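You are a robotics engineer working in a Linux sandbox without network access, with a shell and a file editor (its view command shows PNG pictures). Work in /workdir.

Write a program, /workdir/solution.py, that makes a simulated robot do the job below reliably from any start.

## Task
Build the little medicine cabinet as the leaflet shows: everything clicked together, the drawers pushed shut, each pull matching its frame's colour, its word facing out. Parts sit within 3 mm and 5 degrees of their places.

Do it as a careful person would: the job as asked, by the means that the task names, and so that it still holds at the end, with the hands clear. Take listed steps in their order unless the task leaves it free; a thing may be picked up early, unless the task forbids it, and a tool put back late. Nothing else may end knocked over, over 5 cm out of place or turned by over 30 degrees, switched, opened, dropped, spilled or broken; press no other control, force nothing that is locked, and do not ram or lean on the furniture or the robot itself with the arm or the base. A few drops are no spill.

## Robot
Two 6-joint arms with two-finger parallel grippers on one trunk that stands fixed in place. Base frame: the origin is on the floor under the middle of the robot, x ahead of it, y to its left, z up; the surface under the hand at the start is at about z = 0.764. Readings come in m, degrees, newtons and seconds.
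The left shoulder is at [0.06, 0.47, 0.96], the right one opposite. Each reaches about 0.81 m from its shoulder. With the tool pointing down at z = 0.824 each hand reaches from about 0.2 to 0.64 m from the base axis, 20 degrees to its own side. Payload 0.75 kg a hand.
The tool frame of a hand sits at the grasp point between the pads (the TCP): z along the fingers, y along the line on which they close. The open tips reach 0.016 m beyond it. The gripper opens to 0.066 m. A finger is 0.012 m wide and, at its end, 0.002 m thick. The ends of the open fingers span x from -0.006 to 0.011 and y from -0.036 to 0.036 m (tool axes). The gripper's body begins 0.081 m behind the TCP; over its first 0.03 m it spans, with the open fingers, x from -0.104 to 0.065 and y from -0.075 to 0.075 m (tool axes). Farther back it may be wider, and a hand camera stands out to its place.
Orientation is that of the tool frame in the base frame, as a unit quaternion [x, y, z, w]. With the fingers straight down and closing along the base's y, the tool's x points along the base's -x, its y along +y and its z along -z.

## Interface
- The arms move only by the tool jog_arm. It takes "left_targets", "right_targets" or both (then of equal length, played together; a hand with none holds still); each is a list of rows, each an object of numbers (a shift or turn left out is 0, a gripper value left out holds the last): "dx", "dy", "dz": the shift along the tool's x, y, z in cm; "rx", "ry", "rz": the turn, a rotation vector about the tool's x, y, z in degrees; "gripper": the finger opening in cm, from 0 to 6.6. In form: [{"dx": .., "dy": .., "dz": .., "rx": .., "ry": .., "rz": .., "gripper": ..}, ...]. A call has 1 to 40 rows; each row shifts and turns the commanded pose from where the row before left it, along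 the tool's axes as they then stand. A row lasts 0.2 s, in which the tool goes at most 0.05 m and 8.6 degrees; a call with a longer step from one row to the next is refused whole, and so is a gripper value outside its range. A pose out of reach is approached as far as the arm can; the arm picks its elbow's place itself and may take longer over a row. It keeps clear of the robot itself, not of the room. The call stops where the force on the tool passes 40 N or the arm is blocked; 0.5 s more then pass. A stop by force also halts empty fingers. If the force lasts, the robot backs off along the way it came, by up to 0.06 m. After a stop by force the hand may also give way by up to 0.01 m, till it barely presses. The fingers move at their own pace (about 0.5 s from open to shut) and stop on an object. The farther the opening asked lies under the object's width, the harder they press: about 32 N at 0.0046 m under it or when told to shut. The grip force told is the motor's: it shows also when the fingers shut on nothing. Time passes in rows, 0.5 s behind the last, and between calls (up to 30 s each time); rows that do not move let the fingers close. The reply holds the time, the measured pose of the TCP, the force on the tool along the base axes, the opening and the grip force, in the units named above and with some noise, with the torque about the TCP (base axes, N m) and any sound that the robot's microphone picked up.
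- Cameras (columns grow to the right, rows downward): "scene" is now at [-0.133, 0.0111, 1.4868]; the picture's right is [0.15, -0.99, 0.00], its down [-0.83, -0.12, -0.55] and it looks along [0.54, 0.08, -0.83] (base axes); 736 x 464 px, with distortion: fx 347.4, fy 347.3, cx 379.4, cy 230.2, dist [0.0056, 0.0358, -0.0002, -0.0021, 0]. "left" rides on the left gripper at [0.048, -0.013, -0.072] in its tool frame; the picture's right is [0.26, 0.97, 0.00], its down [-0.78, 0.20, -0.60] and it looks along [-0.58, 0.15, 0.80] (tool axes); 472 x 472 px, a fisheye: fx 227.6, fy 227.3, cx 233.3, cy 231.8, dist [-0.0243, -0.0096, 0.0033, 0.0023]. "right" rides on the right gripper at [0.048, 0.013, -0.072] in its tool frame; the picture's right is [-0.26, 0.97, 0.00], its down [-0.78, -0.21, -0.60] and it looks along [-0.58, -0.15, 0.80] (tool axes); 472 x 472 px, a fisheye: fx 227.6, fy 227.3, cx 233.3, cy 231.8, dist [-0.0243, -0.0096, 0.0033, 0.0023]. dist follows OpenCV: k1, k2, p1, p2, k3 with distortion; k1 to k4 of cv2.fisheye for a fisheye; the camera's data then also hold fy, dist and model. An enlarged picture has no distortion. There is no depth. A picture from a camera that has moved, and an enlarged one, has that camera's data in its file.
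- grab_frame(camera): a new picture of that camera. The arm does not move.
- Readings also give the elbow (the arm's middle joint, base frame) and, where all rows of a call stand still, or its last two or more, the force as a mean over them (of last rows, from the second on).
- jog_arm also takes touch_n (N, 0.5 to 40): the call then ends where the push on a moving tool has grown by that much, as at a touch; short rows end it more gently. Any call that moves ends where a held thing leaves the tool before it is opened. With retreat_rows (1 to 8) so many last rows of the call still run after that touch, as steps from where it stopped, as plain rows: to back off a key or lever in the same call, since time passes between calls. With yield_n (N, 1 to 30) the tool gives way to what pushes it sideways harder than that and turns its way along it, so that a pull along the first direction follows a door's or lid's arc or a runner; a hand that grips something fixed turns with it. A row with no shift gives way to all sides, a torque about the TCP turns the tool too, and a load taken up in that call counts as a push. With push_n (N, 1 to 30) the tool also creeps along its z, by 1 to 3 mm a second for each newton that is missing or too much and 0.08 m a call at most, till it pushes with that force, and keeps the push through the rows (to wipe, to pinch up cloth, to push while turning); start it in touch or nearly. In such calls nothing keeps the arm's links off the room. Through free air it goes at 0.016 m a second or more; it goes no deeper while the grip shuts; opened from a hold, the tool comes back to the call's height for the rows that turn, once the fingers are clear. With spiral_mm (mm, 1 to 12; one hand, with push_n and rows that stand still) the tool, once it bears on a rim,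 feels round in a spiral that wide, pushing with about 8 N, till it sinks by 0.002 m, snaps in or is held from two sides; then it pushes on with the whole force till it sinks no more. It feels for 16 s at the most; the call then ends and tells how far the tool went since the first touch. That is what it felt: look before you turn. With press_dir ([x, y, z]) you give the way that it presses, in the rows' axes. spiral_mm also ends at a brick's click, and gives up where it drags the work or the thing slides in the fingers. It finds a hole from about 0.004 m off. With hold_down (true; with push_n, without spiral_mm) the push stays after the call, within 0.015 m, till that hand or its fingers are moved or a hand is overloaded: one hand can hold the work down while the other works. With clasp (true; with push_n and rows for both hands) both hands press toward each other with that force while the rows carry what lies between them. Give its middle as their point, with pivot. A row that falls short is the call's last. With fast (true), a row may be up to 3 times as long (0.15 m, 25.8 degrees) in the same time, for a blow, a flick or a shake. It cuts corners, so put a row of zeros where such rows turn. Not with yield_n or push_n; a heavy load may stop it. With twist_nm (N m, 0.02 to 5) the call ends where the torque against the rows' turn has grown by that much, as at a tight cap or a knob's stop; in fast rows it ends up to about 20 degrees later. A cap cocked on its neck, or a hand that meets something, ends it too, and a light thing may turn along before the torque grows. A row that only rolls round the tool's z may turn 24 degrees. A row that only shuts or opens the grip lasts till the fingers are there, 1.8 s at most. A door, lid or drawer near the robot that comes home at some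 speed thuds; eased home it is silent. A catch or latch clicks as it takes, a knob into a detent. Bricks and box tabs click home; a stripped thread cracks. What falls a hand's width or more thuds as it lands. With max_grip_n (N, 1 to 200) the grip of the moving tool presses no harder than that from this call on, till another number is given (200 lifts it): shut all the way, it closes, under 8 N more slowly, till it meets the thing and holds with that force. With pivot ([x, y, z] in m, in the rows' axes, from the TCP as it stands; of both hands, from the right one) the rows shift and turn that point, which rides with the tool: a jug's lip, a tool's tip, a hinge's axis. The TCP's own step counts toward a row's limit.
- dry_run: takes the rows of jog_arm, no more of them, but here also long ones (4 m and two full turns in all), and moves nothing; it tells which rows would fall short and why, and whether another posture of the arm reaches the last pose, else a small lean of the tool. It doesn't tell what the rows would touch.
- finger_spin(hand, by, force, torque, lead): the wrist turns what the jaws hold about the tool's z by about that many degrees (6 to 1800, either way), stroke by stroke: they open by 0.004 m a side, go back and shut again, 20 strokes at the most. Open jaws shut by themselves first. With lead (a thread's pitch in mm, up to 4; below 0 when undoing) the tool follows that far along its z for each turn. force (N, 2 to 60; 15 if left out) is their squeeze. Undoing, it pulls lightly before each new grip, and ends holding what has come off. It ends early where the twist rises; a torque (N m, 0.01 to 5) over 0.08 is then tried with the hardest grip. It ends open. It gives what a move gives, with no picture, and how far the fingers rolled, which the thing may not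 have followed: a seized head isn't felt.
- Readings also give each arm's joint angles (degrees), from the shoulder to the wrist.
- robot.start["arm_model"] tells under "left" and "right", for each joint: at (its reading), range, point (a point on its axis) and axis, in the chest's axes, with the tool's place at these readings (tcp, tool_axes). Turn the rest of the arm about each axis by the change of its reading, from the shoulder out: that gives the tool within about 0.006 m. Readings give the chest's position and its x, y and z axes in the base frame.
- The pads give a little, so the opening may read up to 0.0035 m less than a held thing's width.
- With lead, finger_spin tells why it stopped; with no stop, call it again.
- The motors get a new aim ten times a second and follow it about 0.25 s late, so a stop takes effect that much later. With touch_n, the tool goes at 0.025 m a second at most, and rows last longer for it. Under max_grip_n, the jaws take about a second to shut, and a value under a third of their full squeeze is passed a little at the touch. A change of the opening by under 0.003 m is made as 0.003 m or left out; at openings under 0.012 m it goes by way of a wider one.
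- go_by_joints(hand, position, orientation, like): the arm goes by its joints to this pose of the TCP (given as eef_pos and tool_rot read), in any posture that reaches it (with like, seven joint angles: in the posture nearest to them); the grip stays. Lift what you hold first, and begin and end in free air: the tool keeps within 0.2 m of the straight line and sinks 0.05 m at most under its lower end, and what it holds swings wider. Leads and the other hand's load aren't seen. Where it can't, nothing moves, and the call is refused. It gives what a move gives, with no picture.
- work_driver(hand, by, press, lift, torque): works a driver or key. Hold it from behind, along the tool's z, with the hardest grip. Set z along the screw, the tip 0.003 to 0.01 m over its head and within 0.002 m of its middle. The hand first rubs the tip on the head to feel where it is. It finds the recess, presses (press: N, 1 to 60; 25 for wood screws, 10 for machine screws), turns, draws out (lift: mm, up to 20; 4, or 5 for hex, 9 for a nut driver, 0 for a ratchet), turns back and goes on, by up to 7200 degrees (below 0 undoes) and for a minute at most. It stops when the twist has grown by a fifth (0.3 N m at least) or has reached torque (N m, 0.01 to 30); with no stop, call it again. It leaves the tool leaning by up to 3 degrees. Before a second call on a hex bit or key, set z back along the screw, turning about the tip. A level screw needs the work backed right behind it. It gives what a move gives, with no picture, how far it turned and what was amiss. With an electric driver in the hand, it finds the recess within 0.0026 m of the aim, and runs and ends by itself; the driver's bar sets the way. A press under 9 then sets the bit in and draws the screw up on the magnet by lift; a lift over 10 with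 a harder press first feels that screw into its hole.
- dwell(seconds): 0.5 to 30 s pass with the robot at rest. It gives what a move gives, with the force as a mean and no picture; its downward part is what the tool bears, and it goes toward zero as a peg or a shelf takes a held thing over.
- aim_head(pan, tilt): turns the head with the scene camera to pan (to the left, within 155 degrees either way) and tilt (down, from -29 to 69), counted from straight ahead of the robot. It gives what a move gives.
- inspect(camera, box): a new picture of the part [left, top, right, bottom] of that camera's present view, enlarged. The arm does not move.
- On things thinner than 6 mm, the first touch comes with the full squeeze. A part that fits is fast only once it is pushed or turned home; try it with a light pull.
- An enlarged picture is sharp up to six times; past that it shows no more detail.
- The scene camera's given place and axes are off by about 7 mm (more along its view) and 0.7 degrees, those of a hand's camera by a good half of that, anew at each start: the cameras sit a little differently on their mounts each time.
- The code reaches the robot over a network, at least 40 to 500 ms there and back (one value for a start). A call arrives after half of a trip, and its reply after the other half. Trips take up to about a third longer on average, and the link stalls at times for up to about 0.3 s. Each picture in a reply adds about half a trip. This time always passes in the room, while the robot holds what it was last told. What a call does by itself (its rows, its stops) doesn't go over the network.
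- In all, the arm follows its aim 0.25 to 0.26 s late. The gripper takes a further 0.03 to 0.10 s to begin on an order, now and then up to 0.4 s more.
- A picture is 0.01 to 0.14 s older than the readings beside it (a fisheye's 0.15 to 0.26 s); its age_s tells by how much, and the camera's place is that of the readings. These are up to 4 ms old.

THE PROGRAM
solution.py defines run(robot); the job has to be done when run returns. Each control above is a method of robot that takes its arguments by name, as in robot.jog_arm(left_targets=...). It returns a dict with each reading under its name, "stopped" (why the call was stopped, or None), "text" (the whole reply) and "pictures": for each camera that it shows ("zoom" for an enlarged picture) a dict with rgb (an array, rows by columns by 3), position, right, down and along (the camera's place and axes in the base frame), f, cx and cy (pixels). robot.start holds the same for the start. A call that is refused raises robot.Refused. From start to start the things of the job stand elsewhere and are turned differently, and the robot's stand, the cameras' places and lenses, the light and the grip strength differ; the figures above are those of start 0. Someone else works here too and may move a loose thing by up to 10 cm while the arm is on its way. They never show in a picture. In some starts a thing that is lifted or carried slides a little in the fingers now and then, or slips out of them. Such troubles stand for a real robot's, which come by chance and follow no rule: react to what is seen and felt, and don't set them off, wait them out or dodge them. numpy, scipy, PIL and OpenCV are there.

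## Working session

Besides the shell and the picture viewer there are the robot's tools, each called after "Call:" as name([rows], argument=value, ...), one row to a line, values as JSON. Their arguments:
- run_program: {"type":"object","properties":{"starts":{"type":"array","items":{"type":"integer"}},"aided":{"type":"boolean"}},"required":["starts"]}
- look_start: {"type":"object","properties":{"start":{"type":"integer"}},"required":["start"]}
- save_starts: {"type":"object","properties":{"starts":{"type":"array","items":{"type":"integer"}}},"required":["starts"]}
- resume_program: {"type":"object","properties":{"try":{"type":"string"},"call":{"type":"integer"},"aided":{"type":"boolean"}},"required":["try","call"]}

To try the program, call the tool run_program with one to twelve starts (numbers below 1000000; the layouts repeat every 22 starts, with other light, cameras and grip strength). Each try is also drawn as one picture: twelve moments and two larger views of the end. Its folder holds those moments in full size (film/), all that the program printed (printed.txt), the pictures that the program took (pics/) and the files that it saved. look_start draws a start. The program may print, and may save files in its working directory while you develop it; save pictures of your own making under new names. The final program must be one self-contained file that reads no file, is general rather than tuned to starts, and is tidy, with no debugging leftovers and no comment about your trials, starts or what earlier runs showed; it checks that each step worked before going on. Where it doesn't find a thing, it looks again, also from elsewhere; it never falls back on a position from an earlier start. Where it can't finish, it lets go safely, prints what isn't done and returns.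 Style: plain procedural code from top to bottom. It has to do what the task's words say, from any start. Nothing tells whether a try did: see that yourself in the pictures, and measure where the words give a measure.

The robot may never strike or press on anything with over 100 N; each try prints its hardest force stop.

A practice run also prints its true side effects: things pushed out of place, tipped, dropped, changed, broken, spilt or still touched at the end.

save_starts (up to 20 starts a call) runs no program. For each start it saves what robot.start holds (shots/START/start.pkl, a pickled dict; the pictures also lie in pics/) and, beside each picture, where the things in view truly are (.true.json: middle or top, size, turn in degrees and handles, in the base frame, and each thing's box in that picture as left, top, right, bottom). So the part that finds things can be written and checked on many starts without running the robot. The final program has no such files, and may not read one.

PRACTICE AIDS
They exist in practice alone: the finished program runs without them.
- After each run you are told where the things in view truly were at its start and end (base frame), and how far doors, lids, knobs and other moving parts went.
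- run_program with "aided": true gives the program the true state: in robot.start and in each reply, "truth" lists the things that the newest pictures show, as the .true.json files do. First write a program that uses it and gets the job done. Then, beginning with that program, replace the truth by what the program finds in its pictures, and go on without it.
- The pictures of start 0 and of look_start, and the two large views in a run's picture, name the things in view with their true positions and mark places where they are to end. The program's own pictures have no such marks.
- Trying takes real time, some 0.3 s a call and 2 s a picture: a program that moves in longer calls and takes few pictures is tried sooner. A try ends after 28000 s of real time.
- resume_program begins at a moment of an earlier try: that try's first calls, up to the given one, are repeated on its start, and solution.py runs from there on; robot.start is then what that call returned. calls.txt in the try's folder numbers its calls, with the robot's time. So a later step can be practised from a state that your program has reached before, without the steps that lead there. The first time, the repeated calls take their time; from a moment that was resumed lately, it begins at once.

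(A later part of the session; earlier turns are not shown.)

```bash
cd /workdir && cat src/a_geom.py src/b_shapes.py src/c_see.py
```

```text
from functools import cache
from itertools import product
from types import SimpleNamespace

import cv2
import numpy as np
from scipy.optimize import least_squares
from scipy.spatial import ConvexHull
from scipy.spatial.transform import Rotation

# Lengths are in mm and angles in degrees; poses are 4 x 4 matrices.
X, Y, Z = np.eye(3)
UPRIGHT = np.eye(4)
inv = np.linalg.inv
norm = np.linalg.norm


# ---------------------------------------------------------------- poses

def turn(vector):
    return Rotation.from_rotvec(vector, degrees=True).as_matrix()


def turn_vector(matrix):
    return Rotation.from_matrix(matrix[:3, :3]).as_rotvec(degrees=True)


def pose(position=(0, 0, 0), rotation=np.eye(3)):
    result = np.eye(4)
    result[:3, :3] = rotation
    result[:3, 3] = position
    return result


def shift(x=0, y=0, z=0):
    return pose((x, y, z))


def spin(vector):
    return pose(rotation=turn(vector))


def apply(frame, points):
    return np.asarray(points, float) @ frame[:3, :3].T + frame[:3, 3]


def unit(vectors):
    return vectors / np.maximum(norm(vectors, axis=-1, keepdims=True), 1e-12)


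def gap_between(a, b):
    """Shift and turn that lead from pose a to pose b, along a's axes."""
    step = inv(a) @ b
    return np.r_[step[:3, 3], turn_vector(step)]


def moved(frame, gap):
    return frame @ pose(gap[:3], turn(gap[3:]))


def carried(frame):
    """Turns a small gap along the axes of `frame` into one along the axes that `frame` is given in."""
    rotation, lever = frame[:3, :3], np.cross(np.eye(3), frame[:3, 3])
    return np.block([[rotation, np.radians(lever @ rotation)], [0 * rotation, rotation]])


def heading(frame):
    return np.degrees(np.arctan2(frame[1, 0] - frame[0, 1], frame[0, 0] + frame[1, 1]))


# ---------------------------------------------------------------- shapes of the parts
# A part's x points to the cabinet's back, its y to the left and its z up.

def block(x, y, z):
    return [(a, b, c) for a in x for b in y for c in z]


def post(y, rings, x=0.0):
    angles = np.radians(np.arange(0, 360, 18))
    return [(x + r * np.cos(a), y + r * np.sin(a), z) for r, z in rings for a in angles]


def make_shape(colour, pieces, spacing):
    """Convex pieces (corners, edge radius) -> their planes, and samples of the outer edges."""
    solids, samples = [], []
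    for corners, radius in pieces:
        hull = ConvexHull(np.array(corners, float))
        planes = hull.equations
        solids.append(np.unique(planes.round(5) + 0.0, axis=0))
        for face, neighbours in enumerate(hull.neighbors):
            for k, other in enumerate(neighbours):
                if other < face or planes[face, :3] @ planes[other, :3] > 0.9999:
                    continue
                a, b = hull.points[np.delete(hull.simplices[face], k)]
                count = max(1, round(norm(b - a) / spacing))
                for s in (np.arange(count) + 0.5) / count:
                    samples.append(np.r_[a + s * (b - a), unit(b - a), planes[face, :3], planes[other, :3], radius])
    samples = np.array(samples)
    point, along, first = samples[:, 0:3], samples[:, 3:6], samples[:, 6:9]
    angles = np.radians(np.arange(7.5, 360, 15))[:, None, None]
    ring = np.cos(angles) * first + np.sin(angles) * np.cross(along, first)
    probes = point + 0.1 * ring
    filled = np.any([(probes @ s[:, :3].T + s[:, 3] < 0).all(-1) for s in solids], axis=0)
    count = filled.sum(0)
    smooth = (first * samples[:, 9:12]).sum(1) > 0.9
    keep = (count < 22) & ((count != 12) | smooth)
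    samples[count >= 12, 12] = 0
    outward = unit((ring * ~filled[..., None]).sum(0))
    samples = np.c_[samples, outward, smooth | (samples[:, 12] > 2)][keep]
    return {"solids": solids, "colours": [colour] * len(solids), "edges": samples,
            "corners": [np.array(corners, float) for corners, _ in pieces]}


def frame_shape(colour):
    """Origin: the middle of the rim."""
    pieces = [block((-58, 58), (side * 52, side * 56), (-46.5, 0)) for side in (-1, 1)]
    pieces += [block((54, 58), (-52, 52), (-46.5, 0)),
               block((-58, -54), (-52, 52), (-6, 0)),
               block((-58, 58), (-56, 56), (-49.6, -46.5))]
    return make_shape(colour, [(piece, 1.0) for piece in pieces], 4)


def top_shape():
    """Origin: the middle of the face that rests on the upper frame."""
    pieces = [(block((-58, 58), (side * 51.7, side * 56), (2.5, 16)), 0.6) for side in (-1, 1)]
    pieces += [(block((side * 53.7, side * 58), (-51.7, 51.7), (2.5, 16)), 0.6) for side in (-1, 1)]
    pieces += [(block((-58, 58), (-56, 56), (0.2, 2.5)), 0.6)]
    pieces += [(post(side * 28, [(3.7, 2.5), (3.7, 11.2), (3, 12.2)]), 0) for side in (-1, 1)]
    return make_shape("white", pieces, 4)


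def drawer_shape():
    """Origin: the middle of the front's lower edge, on its inner face."""
    pieces = [(block((-3.3, 0), (-55, 55), (0, 42)), 0.6),
              (block((-23, -3.3), (-20, 20), (0.6, 3.5)), 0.6),
              (block((0, 107.3), (-48.2, 48.2), (0, 3)), 0),
              (block((107.3, 110.2), (-48.2, 48.2), (3, 33.3)), 0)]
    pieces += [(block((0, 106.5), (side * 48.2, side * 51), (0, 36.7)) + block([110.2], [side * 48.2], (0, 36.7)), 0)
               for side in (-1, 1)]
    pieces += [(post(side * 11, [(3, 3.5), (3, 7), (2.2, 12.1)], -14), 0) for side in (-1, 1)]
    return make_shape("white", pieces, 4)


def handle_shape():
    """Origin: between the feet."""
    pieces = [(block((-7.75, 7.75), (-37.55, 37.55), (28.5, 41.35)), 3)]
    pieces += [(post(side * 28, [(7.86, 0), (7.86, 30.5)]), 0) for side in (-1, 1)]
    return make_shape("red", pieces, 2)


def pull_shape(colour):
    """Origin: between the holes. The word is on the front."""
    return make_shape(colour, [(block((-8, 8), (-21, 21), (0, 21.2)), 0.9)], 1.2)


@cache
def finger_shape(opening):
    """The fingers' ends in the tool's frame."""
    outline = [(-1, 0, 16), (9, 0, 16), (-1, 1.6, 16), (9, 1.6, 16),
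               (-13.6, 3.4, -20), (16.6, 3.4, -20), (16, 17.3, -20), (-13.6, 17.3, -20)]
    pieces = [([(x, side * (opening / 2 + y), z) for x, y, z in outline], 0) for side in (-1, 1)]
    shape = make_shape("black", pieces, 1.0)
    shape["edges"] = shape["edges"][shape["edges"][:, 2] > -12]
    return shape


@cache
def hand_shape(opening):
    """The fingers and, with a margin round them, the rail, wrist and cameras, in the tool's frame."""
    tip = block((-1, 9), (0, 2), [16]) + block((-14, 17), (0, 18), [-20])
    root = tip[4:] + block((-25, 25), (0, 31), [-55]) + block((-22, 22), (-10, 20), [-81])
    pieces = [[(x, side * (opening / 2 + y), z) for x, y, z in piece] for piece in (tip, root) for side in (-1, 1)]
    pieces += [block((-29, 29), (-80, 80), (-115, -76)),
               block((-36, 36), (-38, 38), (-225, -115)),
               block((-108, -29), (-28, 28), (-140, -89)),
               block((29, 67), (-28, 28), (-100, -64))]
    return make_shape("black", [(piece, 0) for piece in pieces], 7)


def join(parts):
    """One shape from several (shape, pose) pairs."""
    whole = {"solids": [], "colours": [], "edges": [], "corners": []}
    for shape, place in parts:
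        whole["solids"] += [planes @ inv(place) for planes in shape["solids"]]
        whole["colours"] += shape["colours"]
        whole["corners"] += [apply(place, corners) for corners in shape["corners"]]
        edges = shape["edges"].copy()
        for i in (0, 3, 6, 9, 13):
            edges[:, i:i + 3] = edges[:, i:i + 3] @ place[:3, :3].T
        edges[:, :3] += place[:3, 3]
        whole["edges"].append(edges)
    whole["edges"] = np.concatenate(whole["edges"])
    return whole


def middle_of(shape):
    corners = np.concatenate(shape["corners"])
    return (corners.min(0) + corners.max(0)) / 2


def around(shape, place, margin):
    """Corners of a box round the shape."""
    corners = np.concatenate(shape["corners"])
    return apply(place, block(*zip(corners.min(0) - margin, corners.max(0) + margin)))


# ---------------------------------------------------------------- pictures

def camera_pose(picture):
    axes = np.c_[picture["right"], picture["down"], picture["along"]]
    return pose(np.array(picture["position"]) * 1000, Rotation.from_matrix(axes).as_matrix())


def project(picture, points):
    """Pixels of points given in the camera's frame."""
    x, y, z = np.moveaxis(np.asarray(points, float), -1, 0)
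    if picture.get("model") == "fisheye":
        k = picture["dist"]
        r = np.maximum(np.hypot(x, y), 1e-9)
        t = np.arctan2(r, z)
        s = np.minimum(t, 1.3) ** 2
        scale = t * (1 + s * (k[0] + s * (k[1] + s * (k[2] + s * k[3])))) / r
        a, b = x * scale, y * scale
    else:
        a, b = x / np.maximum(z, 1), y / np.maximum(z, 1)
        if "dist" in picture:
            k = picture["dist"]
            s = a * a + b * b
            scale = 1 + s * (k[0] + s * (k[1] + s * k[4]))
            a, b = (a * scale + 2 * k[2] * a * b + k[3] * (s + 2 * a * a),
                    b * scale + k[2] * (s + 2 * b * b) + 2 * k[3] * a * b)
    return np.stack([picture["cx"] + picture["f"] * a, picture["cy"] + picture.get("fy", picture["f"]) * b], -1)


def sample(image, pixels):
    grid = pixels.astype(np.float32).reshape(len(pixels), -1, 2)
    values = cv2.remap(image, grid, None, cv2.INTER_LINEAR, borderMode=cv2.BORDER_REPLICATE)
    return values.reshape(pixels.shape[:-1] + image.shape[2:])


def first_hit(solids, eye, points):
    """For rays from the eye through the points: where they first meet a solid (1 = at the point), and which."""
    rays = points - eye
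    nearest, which = np.full(len(points), np.inf), np.full(len(points), -1)
    for index, planes in enumerate(solids):
        slope = rays @ planes[:, :3].T
        where = -(planes[:, :3] @ eye + planes[:, 3]) / np.where(np.abs(slope) < 1e-9, 1e-9, slope)
        enter = np.where(slope < 0, where, -np.inf).max(1)
        leave = np.where(slope >= 0, where, np.inf).min(1)
        hit = (enter < leave) & (enter > 0) & (enter < nearest)
        nearest[hit], which[hit] = enter[hit], index
    return nearest, which


def visible_edges(shape, place, screens=()):
    """Edge samples seen from the camera: points, directions, and the piece to either side of each."""
    eye = inv(place)[:3, 3]
    edges = shape["edges"]
    point, along, first, second = (edges[:, i:i + 3] for i in (0, 3, 6, 9))
    radius, outward, smooth = edges[:, 12:13], edges[:, 13:16], edges[:, 16] > 0
    ray = unit(point - eye)
    outline = (first * ray).sum(1) * (second * ray).sum(1) < 0
    across = unit(np.cross(along, ray))
    across *= np.sign((across * outward).sum(1, keepdims=True) + 1e-9)
    keep = (outline | ~smooth) & (np.abs((along * ray).sum(1)) < 0.97)
    keep &= first_hit(shape["solids"], eye, point + 0.15 * outward)[0] > 1
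    for other, other_place in screens:
        to_other = inv(other_place) @ place
        keep &= first_hit(other["solids"], apply(to_other, eye), apply(to_other, point + outward))[0] > 1
    rounded = point + radius * (np.where(outline[:, None], across, unit(first + second)) - first - second)
    inner = first_hit(shape["solids"], eye, (point - 0.6 * across)[keep])[1]
    outer = first_hit(shape["solids"], eye, (point + 0.6 * across)[keep])[1]
    return rounded[keep], along[keep], across[keep], inner, outer, np.flatnonzero(keep)


def ramp(values, low, high):
    return np.clip((values - low) / (high - low), 0, 1)


def colour_maps(picture):
    """How much each pixel looks like each colour of the kit, like the board and like the black hand."""
    if "maps" not in picture:
        rgb = cv2.GaussianBlur(picture["rgb"].astype(np.float32), (0, 0), 0.8)
        logs = np.log(rgb + 5)
        a, b = logs[..., 0] - logs[..., 1], logs[..., 2] - logs[..., 1]
        bright = rgb.max(2)
        grey = ramp(np.abs(a), 0.3, 0.15) * ramp(np.abs(b), 0.35, 0.2)
        picture["maps"] = {
            "blue": ramp(b - a, 0.25, 0.55) * ramp(b, 0.1, 0.3),
            "green": ramp(a, -0.15, -0.4) * ramp(b, -0.15, -0.35),
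            "yellow": ramp(b, -0.7, -1.0) * ramp(a, -0.15, 0) * ramp(a, 0.6, 0.45),
            "red": ramp(a, 0.45, 0.8) * ramp(b, 0.45, 0.25),
            "white": ramp(a - b, 0.42, 0.28) * ramp(b, 0.45, 0.25) * ramp(a, -0.4, -0.2) * ramp(bright, 45, 70),
            "wood": ramp(a - b, 0.25, 0.35) * ramp(b, -0.9, -0.7) * ramp(a, -0.05, 0.03) * ramp(a, 0.5, 0.4),
            "black": grey * ramp(bright, 65, 50),
            "smooth": rgb}
    return picture["maps"]


def tones(rgb):
    """Brightness and hue on a scale that does not change with the light."""
    logs = np.log(rgb + 5)
    return np.concatenate([np.log(rgb.mean(-1, keepdims=True) + 20), 0.5 * (logs[..., ::2] - logs[..., 1:2])], -1)


def edge_evidence(picture, shape, place, screens, reach):
    """For each edge sample: how its pixel moves with the pose, and the evidence of an edge across it."""
    maps = colour_maps(picture)
    points, along, across, inner, outer, index = visible_edges(shape, place, screens)
    seen = apply(place, points)
    pixel = project(picture, seen)
    moves = np.stack([project(picture, seen + 0.1 * axis) - pixel for axis in place[:3, :3].T], -1) * 10
    tangent = unit(np.einsum("nij,nj->ni", moves, along))
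    normal = tangent[:, ::-1] * (1, -1)
    normal *= np.sign(np.einsum("ni,nij,nj->n", normal, moves, across))[:, None]
    slope = np.einsum("ni,nij->nj", normal, moves)
    slopes = np.c_[slope, np.radians(np.cross(points - middle_of(shape), slope))]
    height, width = picture["rgb"].shape[:2]
    keep = (pixel > 3).all(1) & (pixel < (width - 4, height - 4)).all(1) & (seen[:, 2] > 10) & (inner >= 0)
    if "black" in shape["colours"]:
        keep &= outer < 0
    if keep.sum() < 12:
        return None
    pixel, tangent, normal, inner, outer = (v[keep] for v in (pixel, tangent, normal, inner, outer))
    offsets = np.arange(-reach - 3, reach + 4)
    line = pixel[:, None] + offsets[:, None] * normal[:, None]
    strips = [sample(maps["smooth"], line + step * tangent[:, None]) for step in (-3, 0, 3)]
    profile = np.mean(strips, axis=0)
    steep = norm(profile[:, 2:] - profile[:, :-2], axis=2)
    crest = (steep / np.maximum(cv2.dilate(steep, np.ones((1, 5), np.uint8)), 1e-6)) ** 4
    rise = norm(tones(profile[:, 2:]) - tones(profile[:, :-2]), axis=2) / 2
    slant = norm(tones(strips[2]) - tones(strips[0]), axis=2)[:, 1:-1] / 6
    rise = cv2.dilate(np.maximum(rise - 1.5 * slant, 0), np.ones((1, 3), np.uint8))
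    evidence = (crest * rise ** 2 / (rise ** 2 + 0.012 ** 2) * (0.6 + 0.4 * np.tanh(rise / 0.06)))[:, 2:-2]
    colours = np.array(shape["colours"] + ["none"])
    seen_as = {colour: sample(values, line) for colour, values in maps.items() if colour != "smooth"}
    free = 1 - seen_as["black"] * ("black" not in shape["colours"])
    for colour in set(shape["colours"]):
        inside, outside = colours[inner] == colour, colours[outer] == colour
        unlike = np.max([seen_as[other] * (0.5 if other == "white" else 1) for other in seen_as if other != colour], 0)
        possible = 0.1 + 0.9 * np.maximum(seen_as[colour], 0.8 * (1 - unlike))
        evidence[inside] *= possible[inside, :-6]
        evidence[outside] *= possible[outside, 6:]
        rim = inside & (outer < 0)
        evidence[rim] *= 1 - (0.6 if colour == "white" else 0.85) * seen_as[colour][rim, 6:]
    clear = free[:, :-6] * free[:, 6:]
    evidence *= np.where((outer < 0)[:, None], 0.3 + 0.7 * clear, clear)
    return slopes[keep], evidence, clear[:, reach], pixel, normal, index[keep]


def fit_shape(picture, shape, guess, spread, screens=(), trust=None):
    """Pose of a shape in the camera's frame from its edges.

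    spread: how far the guess may be off, as (mm, degrees) or per axis of the shape.
    Returns the pose, the share of its edges that were found, and the error's covariance.
    """
    spread = np.repeat(spread, 6 // len(spread)).astype(float)
    middle = pose(middle_of(shape))
    place, share, hessian = guess, 0.0, np.diag(spread ** -2)
    scale = picture["f"] / max(norm((guess @ middle)[:3, 3]), 60)
    size = norm(np.ptp(np.concatenate(shape["corners"]), axis=0)) / 2
    width = (spread[:3].max() + np.radians(spread[3:].max()) * size * 0.5) * scale
    prior = np.diag((spread if trust is None else np.repeat(trust, 6 // len(trust))) ** -2.0)
    random = np.random.default_rng(0)
    for stage in (1, 0.4, 0.15, 0, 0):
        reach = int(np.clip(2 * stage * width, 7, 110))
        found = edge_evidence(picture, shape, place, screens, reach)
        if found is None:
            return guess, 0.0, np.diag(spread ** 2)
        slopes, evidence, clear = found[:3]
        offsets = np.arange(-reach, reach + 1)
        drift = gap_between(guess @ middle, place @ middle)
        rows = np.arange(len(slopes))
        steps = np.zeros((1, 6))
        blur = max(stage * width / 6, 1.0)
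        if stage * width > 2:
            table = cv2.GaussianBlur(cv2.dilate(evidence, np.ones((1, 2 * int(blur / 2) + 1), np.uint8)),
                                     (2 * int(2 * blur) + 1, 1), blur / 1.5)
            tries = random.normal(size=(2500, 6)) * spread * stage * random.uniform(0.2, 1, (2500, 1))
            columns = np.clip(np.rint(tries @ slopes.T).astype(int), -reach, reach) + reach
            for index in np.argsort(-table[rows, columns].sum(1))[:150]:
                if len(steps) < 10 and np.abs((steps - tries[index]) @ slopes.T).mean(1).min() > 0.8 * blur:
                    steps = np.r_[steps, tries[index:index + 1]]
        best = None
        for step in steps:
            for sigma in np.geomspace(1.5 * blur, max(blur / 3, 1.0), 7):
                expected = slopes @ step
                weight = evidence * np.exp(-0.5 * ((offsets - expected[:, None]) / sigma) ** 2)
                total = weight.sum(1)
                target = (weight @ offsets) / np.maximum(total, 1e-9)
                weighted = slopes.T * (total / (total + 0.3)) / (4 + sigma ** 2 + (sigma - 1) ** 2 * len(rows) / 30)
                matrix = weighted @ slopes + prior
                step = step + np.linalg.solve(matrix, 1.5 * weighted @ (target - expected) - prior @ (drift + step))
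            score = weight.max(1).sum() - 2 * (drift + step) @ prior @ (drift + step)
            if best is None or score > best[0]:
                best = score, step, matrix, weight.max(1)
        _, step, hessian, support = best
        place = place @ middle @ pose(step[:3], turn(step[3:])) @ inv(middle)
        share = (support > 0.2).sum() / max(clear.sum(), 0.35 * len(clear))
    return place, share, inv(hessian)


def silhouettes(picture, shape, place, scale=1.0):
    """Masks of the shape's colours as the camera would see them."""
    height, width = picture["rgb"].shape[:2]
    labels = np.zeros((round(height * scale), round(width * scale)), np.uint8)
    names = sorted(set(shape["colours"]))
    pieces = [(apply(place, corners), colour) for corners, colour in zip(shape["corners"], shape["colours"])]
    for corners, colour in sorted(pieces, key=lambda piece: -norm(piece[0].mean(0))):
        if corners[:, 2].min() > 5:
            pixels = np.clip(project(picture, corners) * scale, -3000, 3000)
            cv2.fillConvexPoly(labels, cv2.convexHull(np.int32(pixels * 8)), names.index(colour) + 1, shift=3)
    return {name: (labels == index + 1).astype(np.float32) for index, name in enumerate(names)}


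def centre_by_colour(picture, shape, guess, reach):
    """Turns a guess about the camera till it lies on its colours, by up to `reach` mm.

    Returns it and how well the colours match (0 to 1).
    """
    middle = apply(guess, middle_of(shape))
    per_mm = picture["f"] / norm(middle)
    scale = min(1.0, 1.0 / per_mm, 40 / (reach * per_mm))
    pad = int(reach * per_mm * scale) + 1
    maps = colour_maps(picture)
    hidden = maps["black"] * ("black" not in shape["colours"])
    score, area = 0, 1e-6
    for colour, mask in silhouettes(picture, shape, guess, scale).items():
        signed = cv2.resize(2 * maps[colour] - 1 + hidden, mask.shape[::-1], interpolation=cv2.INTER_AREA)
        band = 2 * int(max(1, 3 * per_mm * scale)) + 1
        template = 1.5 * mask - 0.5 * cv2.dilate(mask, np.ones((band, band), np.uint8))
        score = score + cv2.matchTemplate(np.pad(signed, pad), template, cv2.TM_CCORR)
        area += np.abs(template).sum()
    score = score / area - 0.03 * (np.hypot(*np.mgrid[-pad:pad + 1, -pad:pad + 1]) / pad) ** 2
    best = np.unravel_index(score.argmax(), score.shape)
    wanted = (np.array(best[::-1]) - pad) / scale
    moves = np.stack([project(picture, middle + axis) - project(picture, middle) for axis in (X, Y, Z)], -1)
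    step = np.linalg.lstsq(np.r_[moves, [unit(middle)]], np.r_[wanted, 0], rcond=None)[0]
    return spin(np.degrees(np.cross(unit(middle), step) / norm(middle))) @ guess, score.max()
```

```bash
cd /workdir && cat src/d_arm.py src/e_move.py src/f_look.py
```

```text
# ---------------------------------------------------------------- the arms' geometry

UPPER_ARM, UPPER_ARM_BEND, FOREARM, HAND_LENGTH = 305.85, 11.23, 300.0, 199.7
LOW = np.array([-150, -90, 18, -165, 8, -168])
HIGH = np.array([150, 68, 168, 165, 122, 168])
SHOULDER = {"left": np.array([60.0, 470, 960]), "right": np.array([60.0, -470, 960])}


def about(axis, degrees):
    c, s = np.cos(np.radians(degrees)), np.sin(np.radians(degrees))
    i, j = (2, 0) if axis == "y" else (0, 1)
    matrix = np.zeros(np.shape(degrees) + (3, 3)) + np.eye(3)
    matrix[..., i, i], matrix[..., i, j], matrix[..., j, i], matrix[..., j, j] = c, -s, s, c
    return matrix


def arm_points(hand, q):
    """Elbow, wrist and the tool's pose at these joint angles."""
    base = about("z", q[0])
    elbow = SHOULDER[hand] + base @ about("y", q[1] + UPPER_ARM_BEND)[:, 2] * UPPER_ARM
    forearm = base @ about("y", q[1] + q[2])
    wrist = elbow + forearm[:, 2] * FOREARM
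    axes = forearm @ about("z", q[3]) @ about("y", q[4]) @ about("z", q[5])
    return elbow, wrist, pose(wrist + axes[:, 2] * HAND_LENGTH, axes)


def tool_at(hand, q):
    return arm_points(hand, q)[2]


def joints_for(hand, tools):
    """Joint angles for one or many tool poses. Towards a pose that is too far, the arm is stretched out."""
    x, y, z = np.moveaxis(tools[..., :3, 3] - tools[..., :3, 2] * HAND_LENGTH - SHOULDER[hand], -1, 0)
    bend = np.arccos(np.clip((x * x + y * y + z * z - UPPER_ARM ** 2 - FOREARM ** 2) / (2 * UPPER_ARM * FOREARM), -1, 1))
    lift = np.arctan2(np.hypot(x, y), z) - np.arctan2(FOREARM * np.sin(bend), UPPER_ARM + FOREARM * np.cos(bend))
    waist, lift, bend = np.degrees([np.arctan2(y, x), lift, bend])
    m = np.swapaxes(about("z", waist) @ about("y", lift + bend), -1, -2) @ tools[..., :3, :3]
    wrist = np.degrees([np.arctan2(m[..., 1, 2], m[..., 0, 2]), np.arccos(np.clip(m[..., 2, 2], -1, 1)),
                        np.arctan2(m[..., 2, 1], -m[..., 2, 0])])
    return np.stack([waist, lift - UPPER_ARM_BEND, bend + UPPER_ARM_BEND, *wrist], -1)


def within_limits(q, margin=0):
    return ((q >= LOW + margin) & (q <= HIGH - margin)).all(-1)


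def jacobian(hand, q):
    """Shift (mm) and turn (degrees) of the tool along the base axes for each degree of each joint."""
    here = tool_at(hand, q)
    nudged = [tool_at(hand, q + 0.01 * step) for step in np.eye(6)]
    return 100 * np.array([np.r_[(m - here)[:3, 3], turn_vector(m @ inv(here))] for m in nudged]).T



# ---------------------------------------------------------------- moving

class Stuck(Exception):
    """A step of the job cannot be done."""


state = SimpleNamespace()
STIFFNESS = np.radians([43, 265, 227, 10.4, 37, 10.4])
# How far each joint rests from its aim after it has moved down and after it has moved up.
LAG = np.array([[0.12, 0.32, 0.75, 0.15, 0.2, 0.12], [-0.18, -0.72, 0.05, -0.2, -0.28, -0.18]])
LAG_PER_METRE = np.array([[0, 2.6, 0, 0, 0, 0], [0, 1.9, 0, 0, 0, 0]])


def take_readings(reply):
    state.reply = reply
    for hand in SHOULDER:
        if hand + "_eef_pos" in reply:
            axes = Rotation.from_quat(reply[hand + "_tool_rot"]).as_matrix()
            state.read[hand] = pose(np.array(reply[hand + "_eef_pos"]) * 1000, axes)
            state.joints[hand] = joints_for(hand, state.read[hand])
            state.gap[hand] = reply[hand + "_finger_gap"] * 1000
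            state.force[hand] = np.array(reply[hand + "_wrist_force"])
            if state.held[hand] is not None:
                state.held[hand].place = tool(hand) @ inv(state.held[hand].grip)
    return reply


def begin(robot):
    state.robot, state.read, state.joints, state.gap, state.force = robot, {}, {}, {}, {}
    state.held = {hand: None for hand in SHOULDER}
    take_readings(robot.start)
    state.drift = {hand: np.zeros(6) for hand in SHOULDER}
    state.aim = {hand: q - lag_at(hand, q).mean(0) for hand, q in state.joints.items()}
    state.lens = {name: dict(picture) for name, picture in robot.start["pictures"].items()}
    state.told_mount = {hand: inv(state.read[hand]) @ camera_pose(state.lens[hand]) for hand in SHOULDER}
    state.mount = dict(state.told_mount)
    state.errors = {hand: np.zeros(9) for hand in SHOULDER}
    state.sightings = {hand: [] for hand in SHOULDER}
    state.snapped = False
    state.parts, state.board, state.built = make_parts(), None, {}


def lag_at(hand, q):
    reach = norm((tool_at(hand, q)[:3, 3] - SHOULDER[hand])[:2]) / 1000
    return LAG + LAG_PER_METRE * reach + state.drift[hand]


def other_hand(hand):
    return "right" if hand == "left" else "left"


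def true_tool(hand, q, errors=None):
    """Where the tool truly is when the joints read q."""
    errors = state.errors[hand] if errors is None else errors
    return pose(errors[6:]) @ tool_at(hand, q + errors[:6])


def tool(hand):
    return true_tool(hand, state.joints[hand])


def joints_to(hand, targets):
    """The readings at which the tool truly has these poses."""
    errors = state.errors[hand]
    return joints_for(hand, pose(-errors[6:]) @ targets) - errors[:6]


def joint_path(hand, start, goal, step=35, angle=7):
    length = norm((tool_at(hand, goal) - tool_at(hand, start))[:3, 3])
    count = int(np.ceil(max(length / step, np.abs(goal - start).max() / angle, 1)))
    return [start + s * (goal - start) for s in np.arange(1, count + 1) / count]


def straight_path(hand, start, goal, step=35, angle=7):
    """Joint angles along a straight line of the tool, where the arm can follow one."""
    swung = joint_path(hand, start, goal, step, angle)
    places = np.linspace(tool_at(hand, start)[:3, 3], tool_at(hand, goal)[:3, 3], len(swung) + 1)[1:]
    path = joints_for(hand, np.array([pose(place, tool_at(hand, q)[:3, :3]) for place, q in zip(places, swung)]))
    return list(path) if within_limits(path, -3).all() and np.abs(path - swung).max() < 40 else swung


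def send(hand, aims, opening=None):
    """Moves the motors' aim through a list of joint angles."""
    rows, passed = [], [state.aim[hand]]
    for q in aims:
        size = gap_between(tool_at(hand, passed[-1]), tool_at(hand, q))
        for part in np.linspace(passed[-1], q, int(max(norm(size[:3]) / 42, norm(size[3:]) / 7.5)) + 2)[1:]:
            step = gap_between(tool_at(hand, passed[-1]), tool_at(hand, part)) * (0.1, 0.1, 0.1, 1, 1, 1)
            rows.append(dict(zip(("dx", "dy", "dz", "rx", "ry", "rz"), map(float, step))))
            passed.append(part)
    if opening is not None:
        rows[0]["gripper"] = opening / 10
    for first in range(0, len(rows), 40):
        reply = take_readings(state.robot.jog_arm(**{hand + "_targets": rows[first:first + 40]}))
        state.aim[hand] = passed[min(first + 40, len(rows))]
        note("move", hand, rows[first:first + 40], passed[first:first + 41])
        state.snapped = state.snapped or any(sound in reply["text"] for sound in ("snap", "click"))
        if reply["stopped"]:
            state.aim[hand] = state.joints[hand]
            raise Stuck(f"the {hand} arm was stopped: {reply['stopped']}")


def set_grip(hand, opening):
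    send(hand, [state.aim[hand]], opening)


def follow(hand, path, opening=None, free=True):
    """Moves the joints through a list of angles, aiming each ahead by as much as its friction holds it back.

    In free air the aim is eased at the end, so that the arm does not creep on, and what the
    joints still lag is learnt for the next moves.
    """
    last, run, aims = state.joints[hand], np.zeros(6), []
    *path, before, goal = [last] + list(path)
    for q in (path + [before])[1:] + [before + share * (goal - before) for share in (0.55, 0.85, 1, 1)]:
        step, lag = np.where(np.abs(q - last) > 0.08, q - last, 0), lag_at(hand, q)
        last, run = last + step, step + run * (step * run >= 0)
        aims.append(q - np.select([run < 0, run > 0], lag, lag.mean(0)))
    send(hand, np.clip(aims + [goal - lag.mean(0)] * free, LOW - 2, HIGH + 2), opening)
    if free:
        state.drift[hand] = np.clip(state.drift[hand] + 0.2 * (state.joints[hand] - goal) * (np.abs(run) > 0.5), -0.6, 0.6)


def move_through(hand, targets, step=12, free=True):
    """Moves the tool along straight lines, as far as the arm reaches. Returns what it misses the last pose by."""
    path = [state.joints[hand]]
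    for target in targets:
        path += straight_path(hand, path[-1], np.clip(joints_to(hand, target), LOW, HIGH), step)
    follow(hand, path[1:], free=free)
    note("at", (tool(hand) - targets[-1])[:3, 3], gap_between(targets[-1], tool(hand))[3:])
    return (tool(hand) - targets[-1])[:3, 3]


def glide(hand, way, step=12, free=True):
    move_through(hand, [pose(way) @ tool(hand)], step, free)


def slopes_at(hand, point):
    """The jacobian of a point that rides with the tool."""
    here = tool(hand)
    return carried(pose((here - here @ point)[:3, 3])) @ jacobian(hand, state.joints[hand] + state.errors[hand][:6])


def turn_joint(hand, joint, angle, lag, rows=1, ease=True):
    """Turns one joint while friction holds the others still."""
    middle, one = lag_at(hand, state.joints[hand]).mean(0), np.eye(6)[joint]
    rest, ahead = state.joints[hand] - middle, middle[joint] - lag
    aims = [rest + one * (ahead + angle * min(row / rows, 1)) for row in range(1, rows + 3)]
    send(hand, aims + [rest + one * angle] * ease)


def above(hand, target, height):
    """Joint angles from which the shoulder alone lowers the tool by that height into a pose."""
    q = joints_to(hand, target)
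    return q + np.eye(6)[1] * height / jacobian(hand, q)[2, 1]


def line_up(hand, target, point, fine):
    """Nudges one joint at a time till the shoulder alone would lower a point of the tool to where it is at the target."""
    weight, lag = np.array([1, 1, 0, 0.5, 0.5, 0.5]), lag_at(hand, state.joints[hand])
    for _ in range(12):
        here, goal, slopes = tool(hand) @ point, target @ point, slopes_at(hand, point)
        level = np.eye(6) - np.outer(slopes[:, 1], np.eye(6)[2]) / slopes[2, 1]
        miss = weight * (level @ np.r_[(goal - here)[:3, 3], turn_vector(goal @ inv(here))])
        note("line up", miss / np.maximum(weight, 0.1), (here - goal)[2, 3])
        if norm(miss[:3]) < fine and norm(miss[3:]) < 0.5:
            return True
        slopes = weight[:, None] * (level @ slopes)
        size = (slopes ** 2).sum(0) + 1e-6
        angles = miss @ slopes / size
        joint = np.argmax((angles ** 2 - 0.05 ** 2) * size - 1e3 * np.eye(6)[1])
        side, wanted = int(angles[joint] > 0), state.joints[hand][joint] + angles[joint]
        turn_joint(hand, joint, angles[joint], lag[side, joint])
        lag[side, joint] += 0.6 * (state.joints[hand][joint] - wanted)
    return False


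def lower(hand, depth):
    """Lowers the tool by the shoulder alone, which keeps it from skidding when it meets something."""
    q = state.joints[hand]
    turn_joint(hand, 1, -depth / jacobian(hand, q)[2, 1], lag_at(hand, q)[1, 1], int(depth / 2) + 1, False)


def press(hand, direction, most):
    """Pushes harder and harder along a direction, up to `most` newtons, till a snap is heard."""
    start, lag = tool(hand), lag_at(hand, state.joints[hand])
    for force in np.arange(3, most + 1, 3):
        if state.snapped:
            break
        q = joints_to(hand, pose((tool(hand) - start)[:3, 3] @ direction * direction) @ start)
        strain = np.degrees(jacobian(hand, q)[:3].T @ direction) * force / 1000 / STIFFNESS
        play = (lag[0] - lag[1]) / 2
        aim = q - lag.mean(0) + strain + np.clip(2 * strain, -play, play)
        send(hand, joint_path(hand, state.aim[hand], aim, 4) + [aim] * 2)
        note("press", force, (tool(hand) - start)[:3, 3], state.force[hand])
    send(hand, joint_path(hand, state.aim[hand], state.joints[hand] - lag.mean(0), 8))
    return state.snapped

# ---------------------------------------------------------------- looking

def photograph(camera, points=None):
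    """A picture, enlarged round these points (in the camera's frame) where that helps."""
    if points is not None:
        lens = state.lens[camera]
        size = np.array(lens["rgb"].shape[1::-1])
        pixels = np.clip(project(lens, points), 0, size - 1)
        half = max((np.ptp(pixels, axis=0) / size).max() / 2, 0.075) * size
        if half[0] < 0.37 * size[0] or camera == "scene":
            half = np.minimum(half, size / 2)
            centre = np.clip((pixels.min(0) + pixels.max(0)) / 2, half, size - half)
            box = [int(v) for v in np.r_[centre - half, centre + half]]
            return take_readings(state.robot.inspect(camera=camera, box=box))["pictures"]["zoom"]
    return take_readings(state.robot.grab_frame(camera=camera))["pictures"][camera]


def eye(camera):
    """True pose of a camera."""
    return state.head if camera == "scene" else tool(camera) @ state.mount[camera]


def look(camera, shape, guess, spread, screens=(), picture=None, trust=None, astray=0):
    """Pose of a shape as a camera sees it, the share of its edges that were found, and the error's covariance.

    astray: how far the shape may be from the guess, if that is more than its edges can be followed.
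    """
    if picture is None:
        picture = photograph(camera, around(shape, inv(eye(camera)) @ guess, 4 + max(spread[0], astray)))
    to_camera = inv(eye(camera))
    screens = [(other, to_camera @ place) for other, place in screens if in_front(to_camera, other, place, shape, guess)]
    starts = [to_camera @ guess]
    if astray:
        starts.append(centre_by_colour(picture, shape, starts[0], 1.5 * astray)[0])
    fits = [fit_shape(picture, shape, start, spread, screens, trust) for start in starts]
    place, share, covariance = max(fits, key=lambda fit: fit[1])
    note("look", camera, picture, shape, place, share, gap_between(starts[0], place), screens)
    return eye(camera) @ place, share, covariance


def in_front(to_camera, screen, screen_place, shape, place):
    """Whether one shape may hide some of another."""
    balls = []
    for corners in (around(screen, to_camera @ screen_place, 0), around(shape, to_camera @ place, 0)):
        centre = corners.mean(0)
        balls.append((centre, np.arcsin(min(1, norm(corners[0] - centre) / norm(centre)))))
    (a, half_a), (b, half_b) = balls
    return np.arccos(np.clip(unit(a) @ unit(b), -1, 1)) < half_a + half_b


def find_mount(hand):
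    """Finds where the camera sits on the hand from the open fingers in its picture."""
    fingers = finger_shape(state.gap[hand])
    guess = inv(state.told_mount[hand])
    picture = photograph(hand, apply(guess, block((-10, 14), (-50, 50), (0, 20))))
    fits = [fit_shape(picture, fingers, guess @ shift(z=z), (5, 0.2)) for z in (0, -6, 6)]
    place, share, _ = max(fits, key=lambda fit: fit[1])
    note("mount", hand, picture, fingers, place, share, gap_between(guess, place))
    if share > 0.8:
        state.mount[hand] = inv(place)
    return share > 0.8


def hand_and_load(hand):
    fingers = [(finger_shape(round(state.gap[hand])), tool(hand))]
    return fingers + [(load.shape, load.place) for load in state.held.values() if load is not None]


def take_bearings(hand):
    """Finds the pose of a hand's camera from the known things in its picture, and learns the arm's errors from it."""
    to_camera = inv(eye(hand))
    things = [(shape, place) for shape, place in known_things(state.held[hand] or state.held[other_hand(hand)])
              for centre in [apply(to_camera @ place, middle_of(shape))] if unit(centre)[2] > 0.55 and centre[2] < 380]
    if not things:
        return False
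    scenery, new = join(things), len(state.sightings[hand]) < 3
    place, share, covariance = look(hand, scenery, UPRIGHT, (8, 3) if new else (4, 1.5), hand_and_load(hand),
                                    photograph(hand), (20, 6), astray=25 * new)
    if share < 0.5:
        return False
    middle = pose(middle_of(scenery))
    weight = np.linalg.cholesky(inv(4 * covariance + np.diag(np.repeat((1.2, 0.3), 3) ** 2))).T
    state.sightings[hand].append((state.joints[hand], to_camera @ place @ middle, middle, weight))
    learn_errors(hand)
    return True


def learn_errors(hand):
    """Fits the joints' zero errors to all that the hand's camera has seen, most closely to what it saw last."""
    sightings = state.sightings[hand][-12:]

    def misfit(errors):
        gaps = [weight @ gap_between(true_tool(hand, q, errors) @ state.mount[hand] @ seen, place)
                for q, seen, place, weight in sightings]
        gaps[-1] *= 2.5
        return np.r_[np.ravel(gaps), errors / (1.5, 1.5, 1.5, 2.5, 2.5, 2.5, 8, 8, 3)]

    before = tool(hand)
    state.errors[hand] = least_squares(misfit, state.errors[hand], loss="soft_l1", f_scale=3).x
    note("errors", hand, state.errors[hand], "shift", gap_between(before, tool(hand)))
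```

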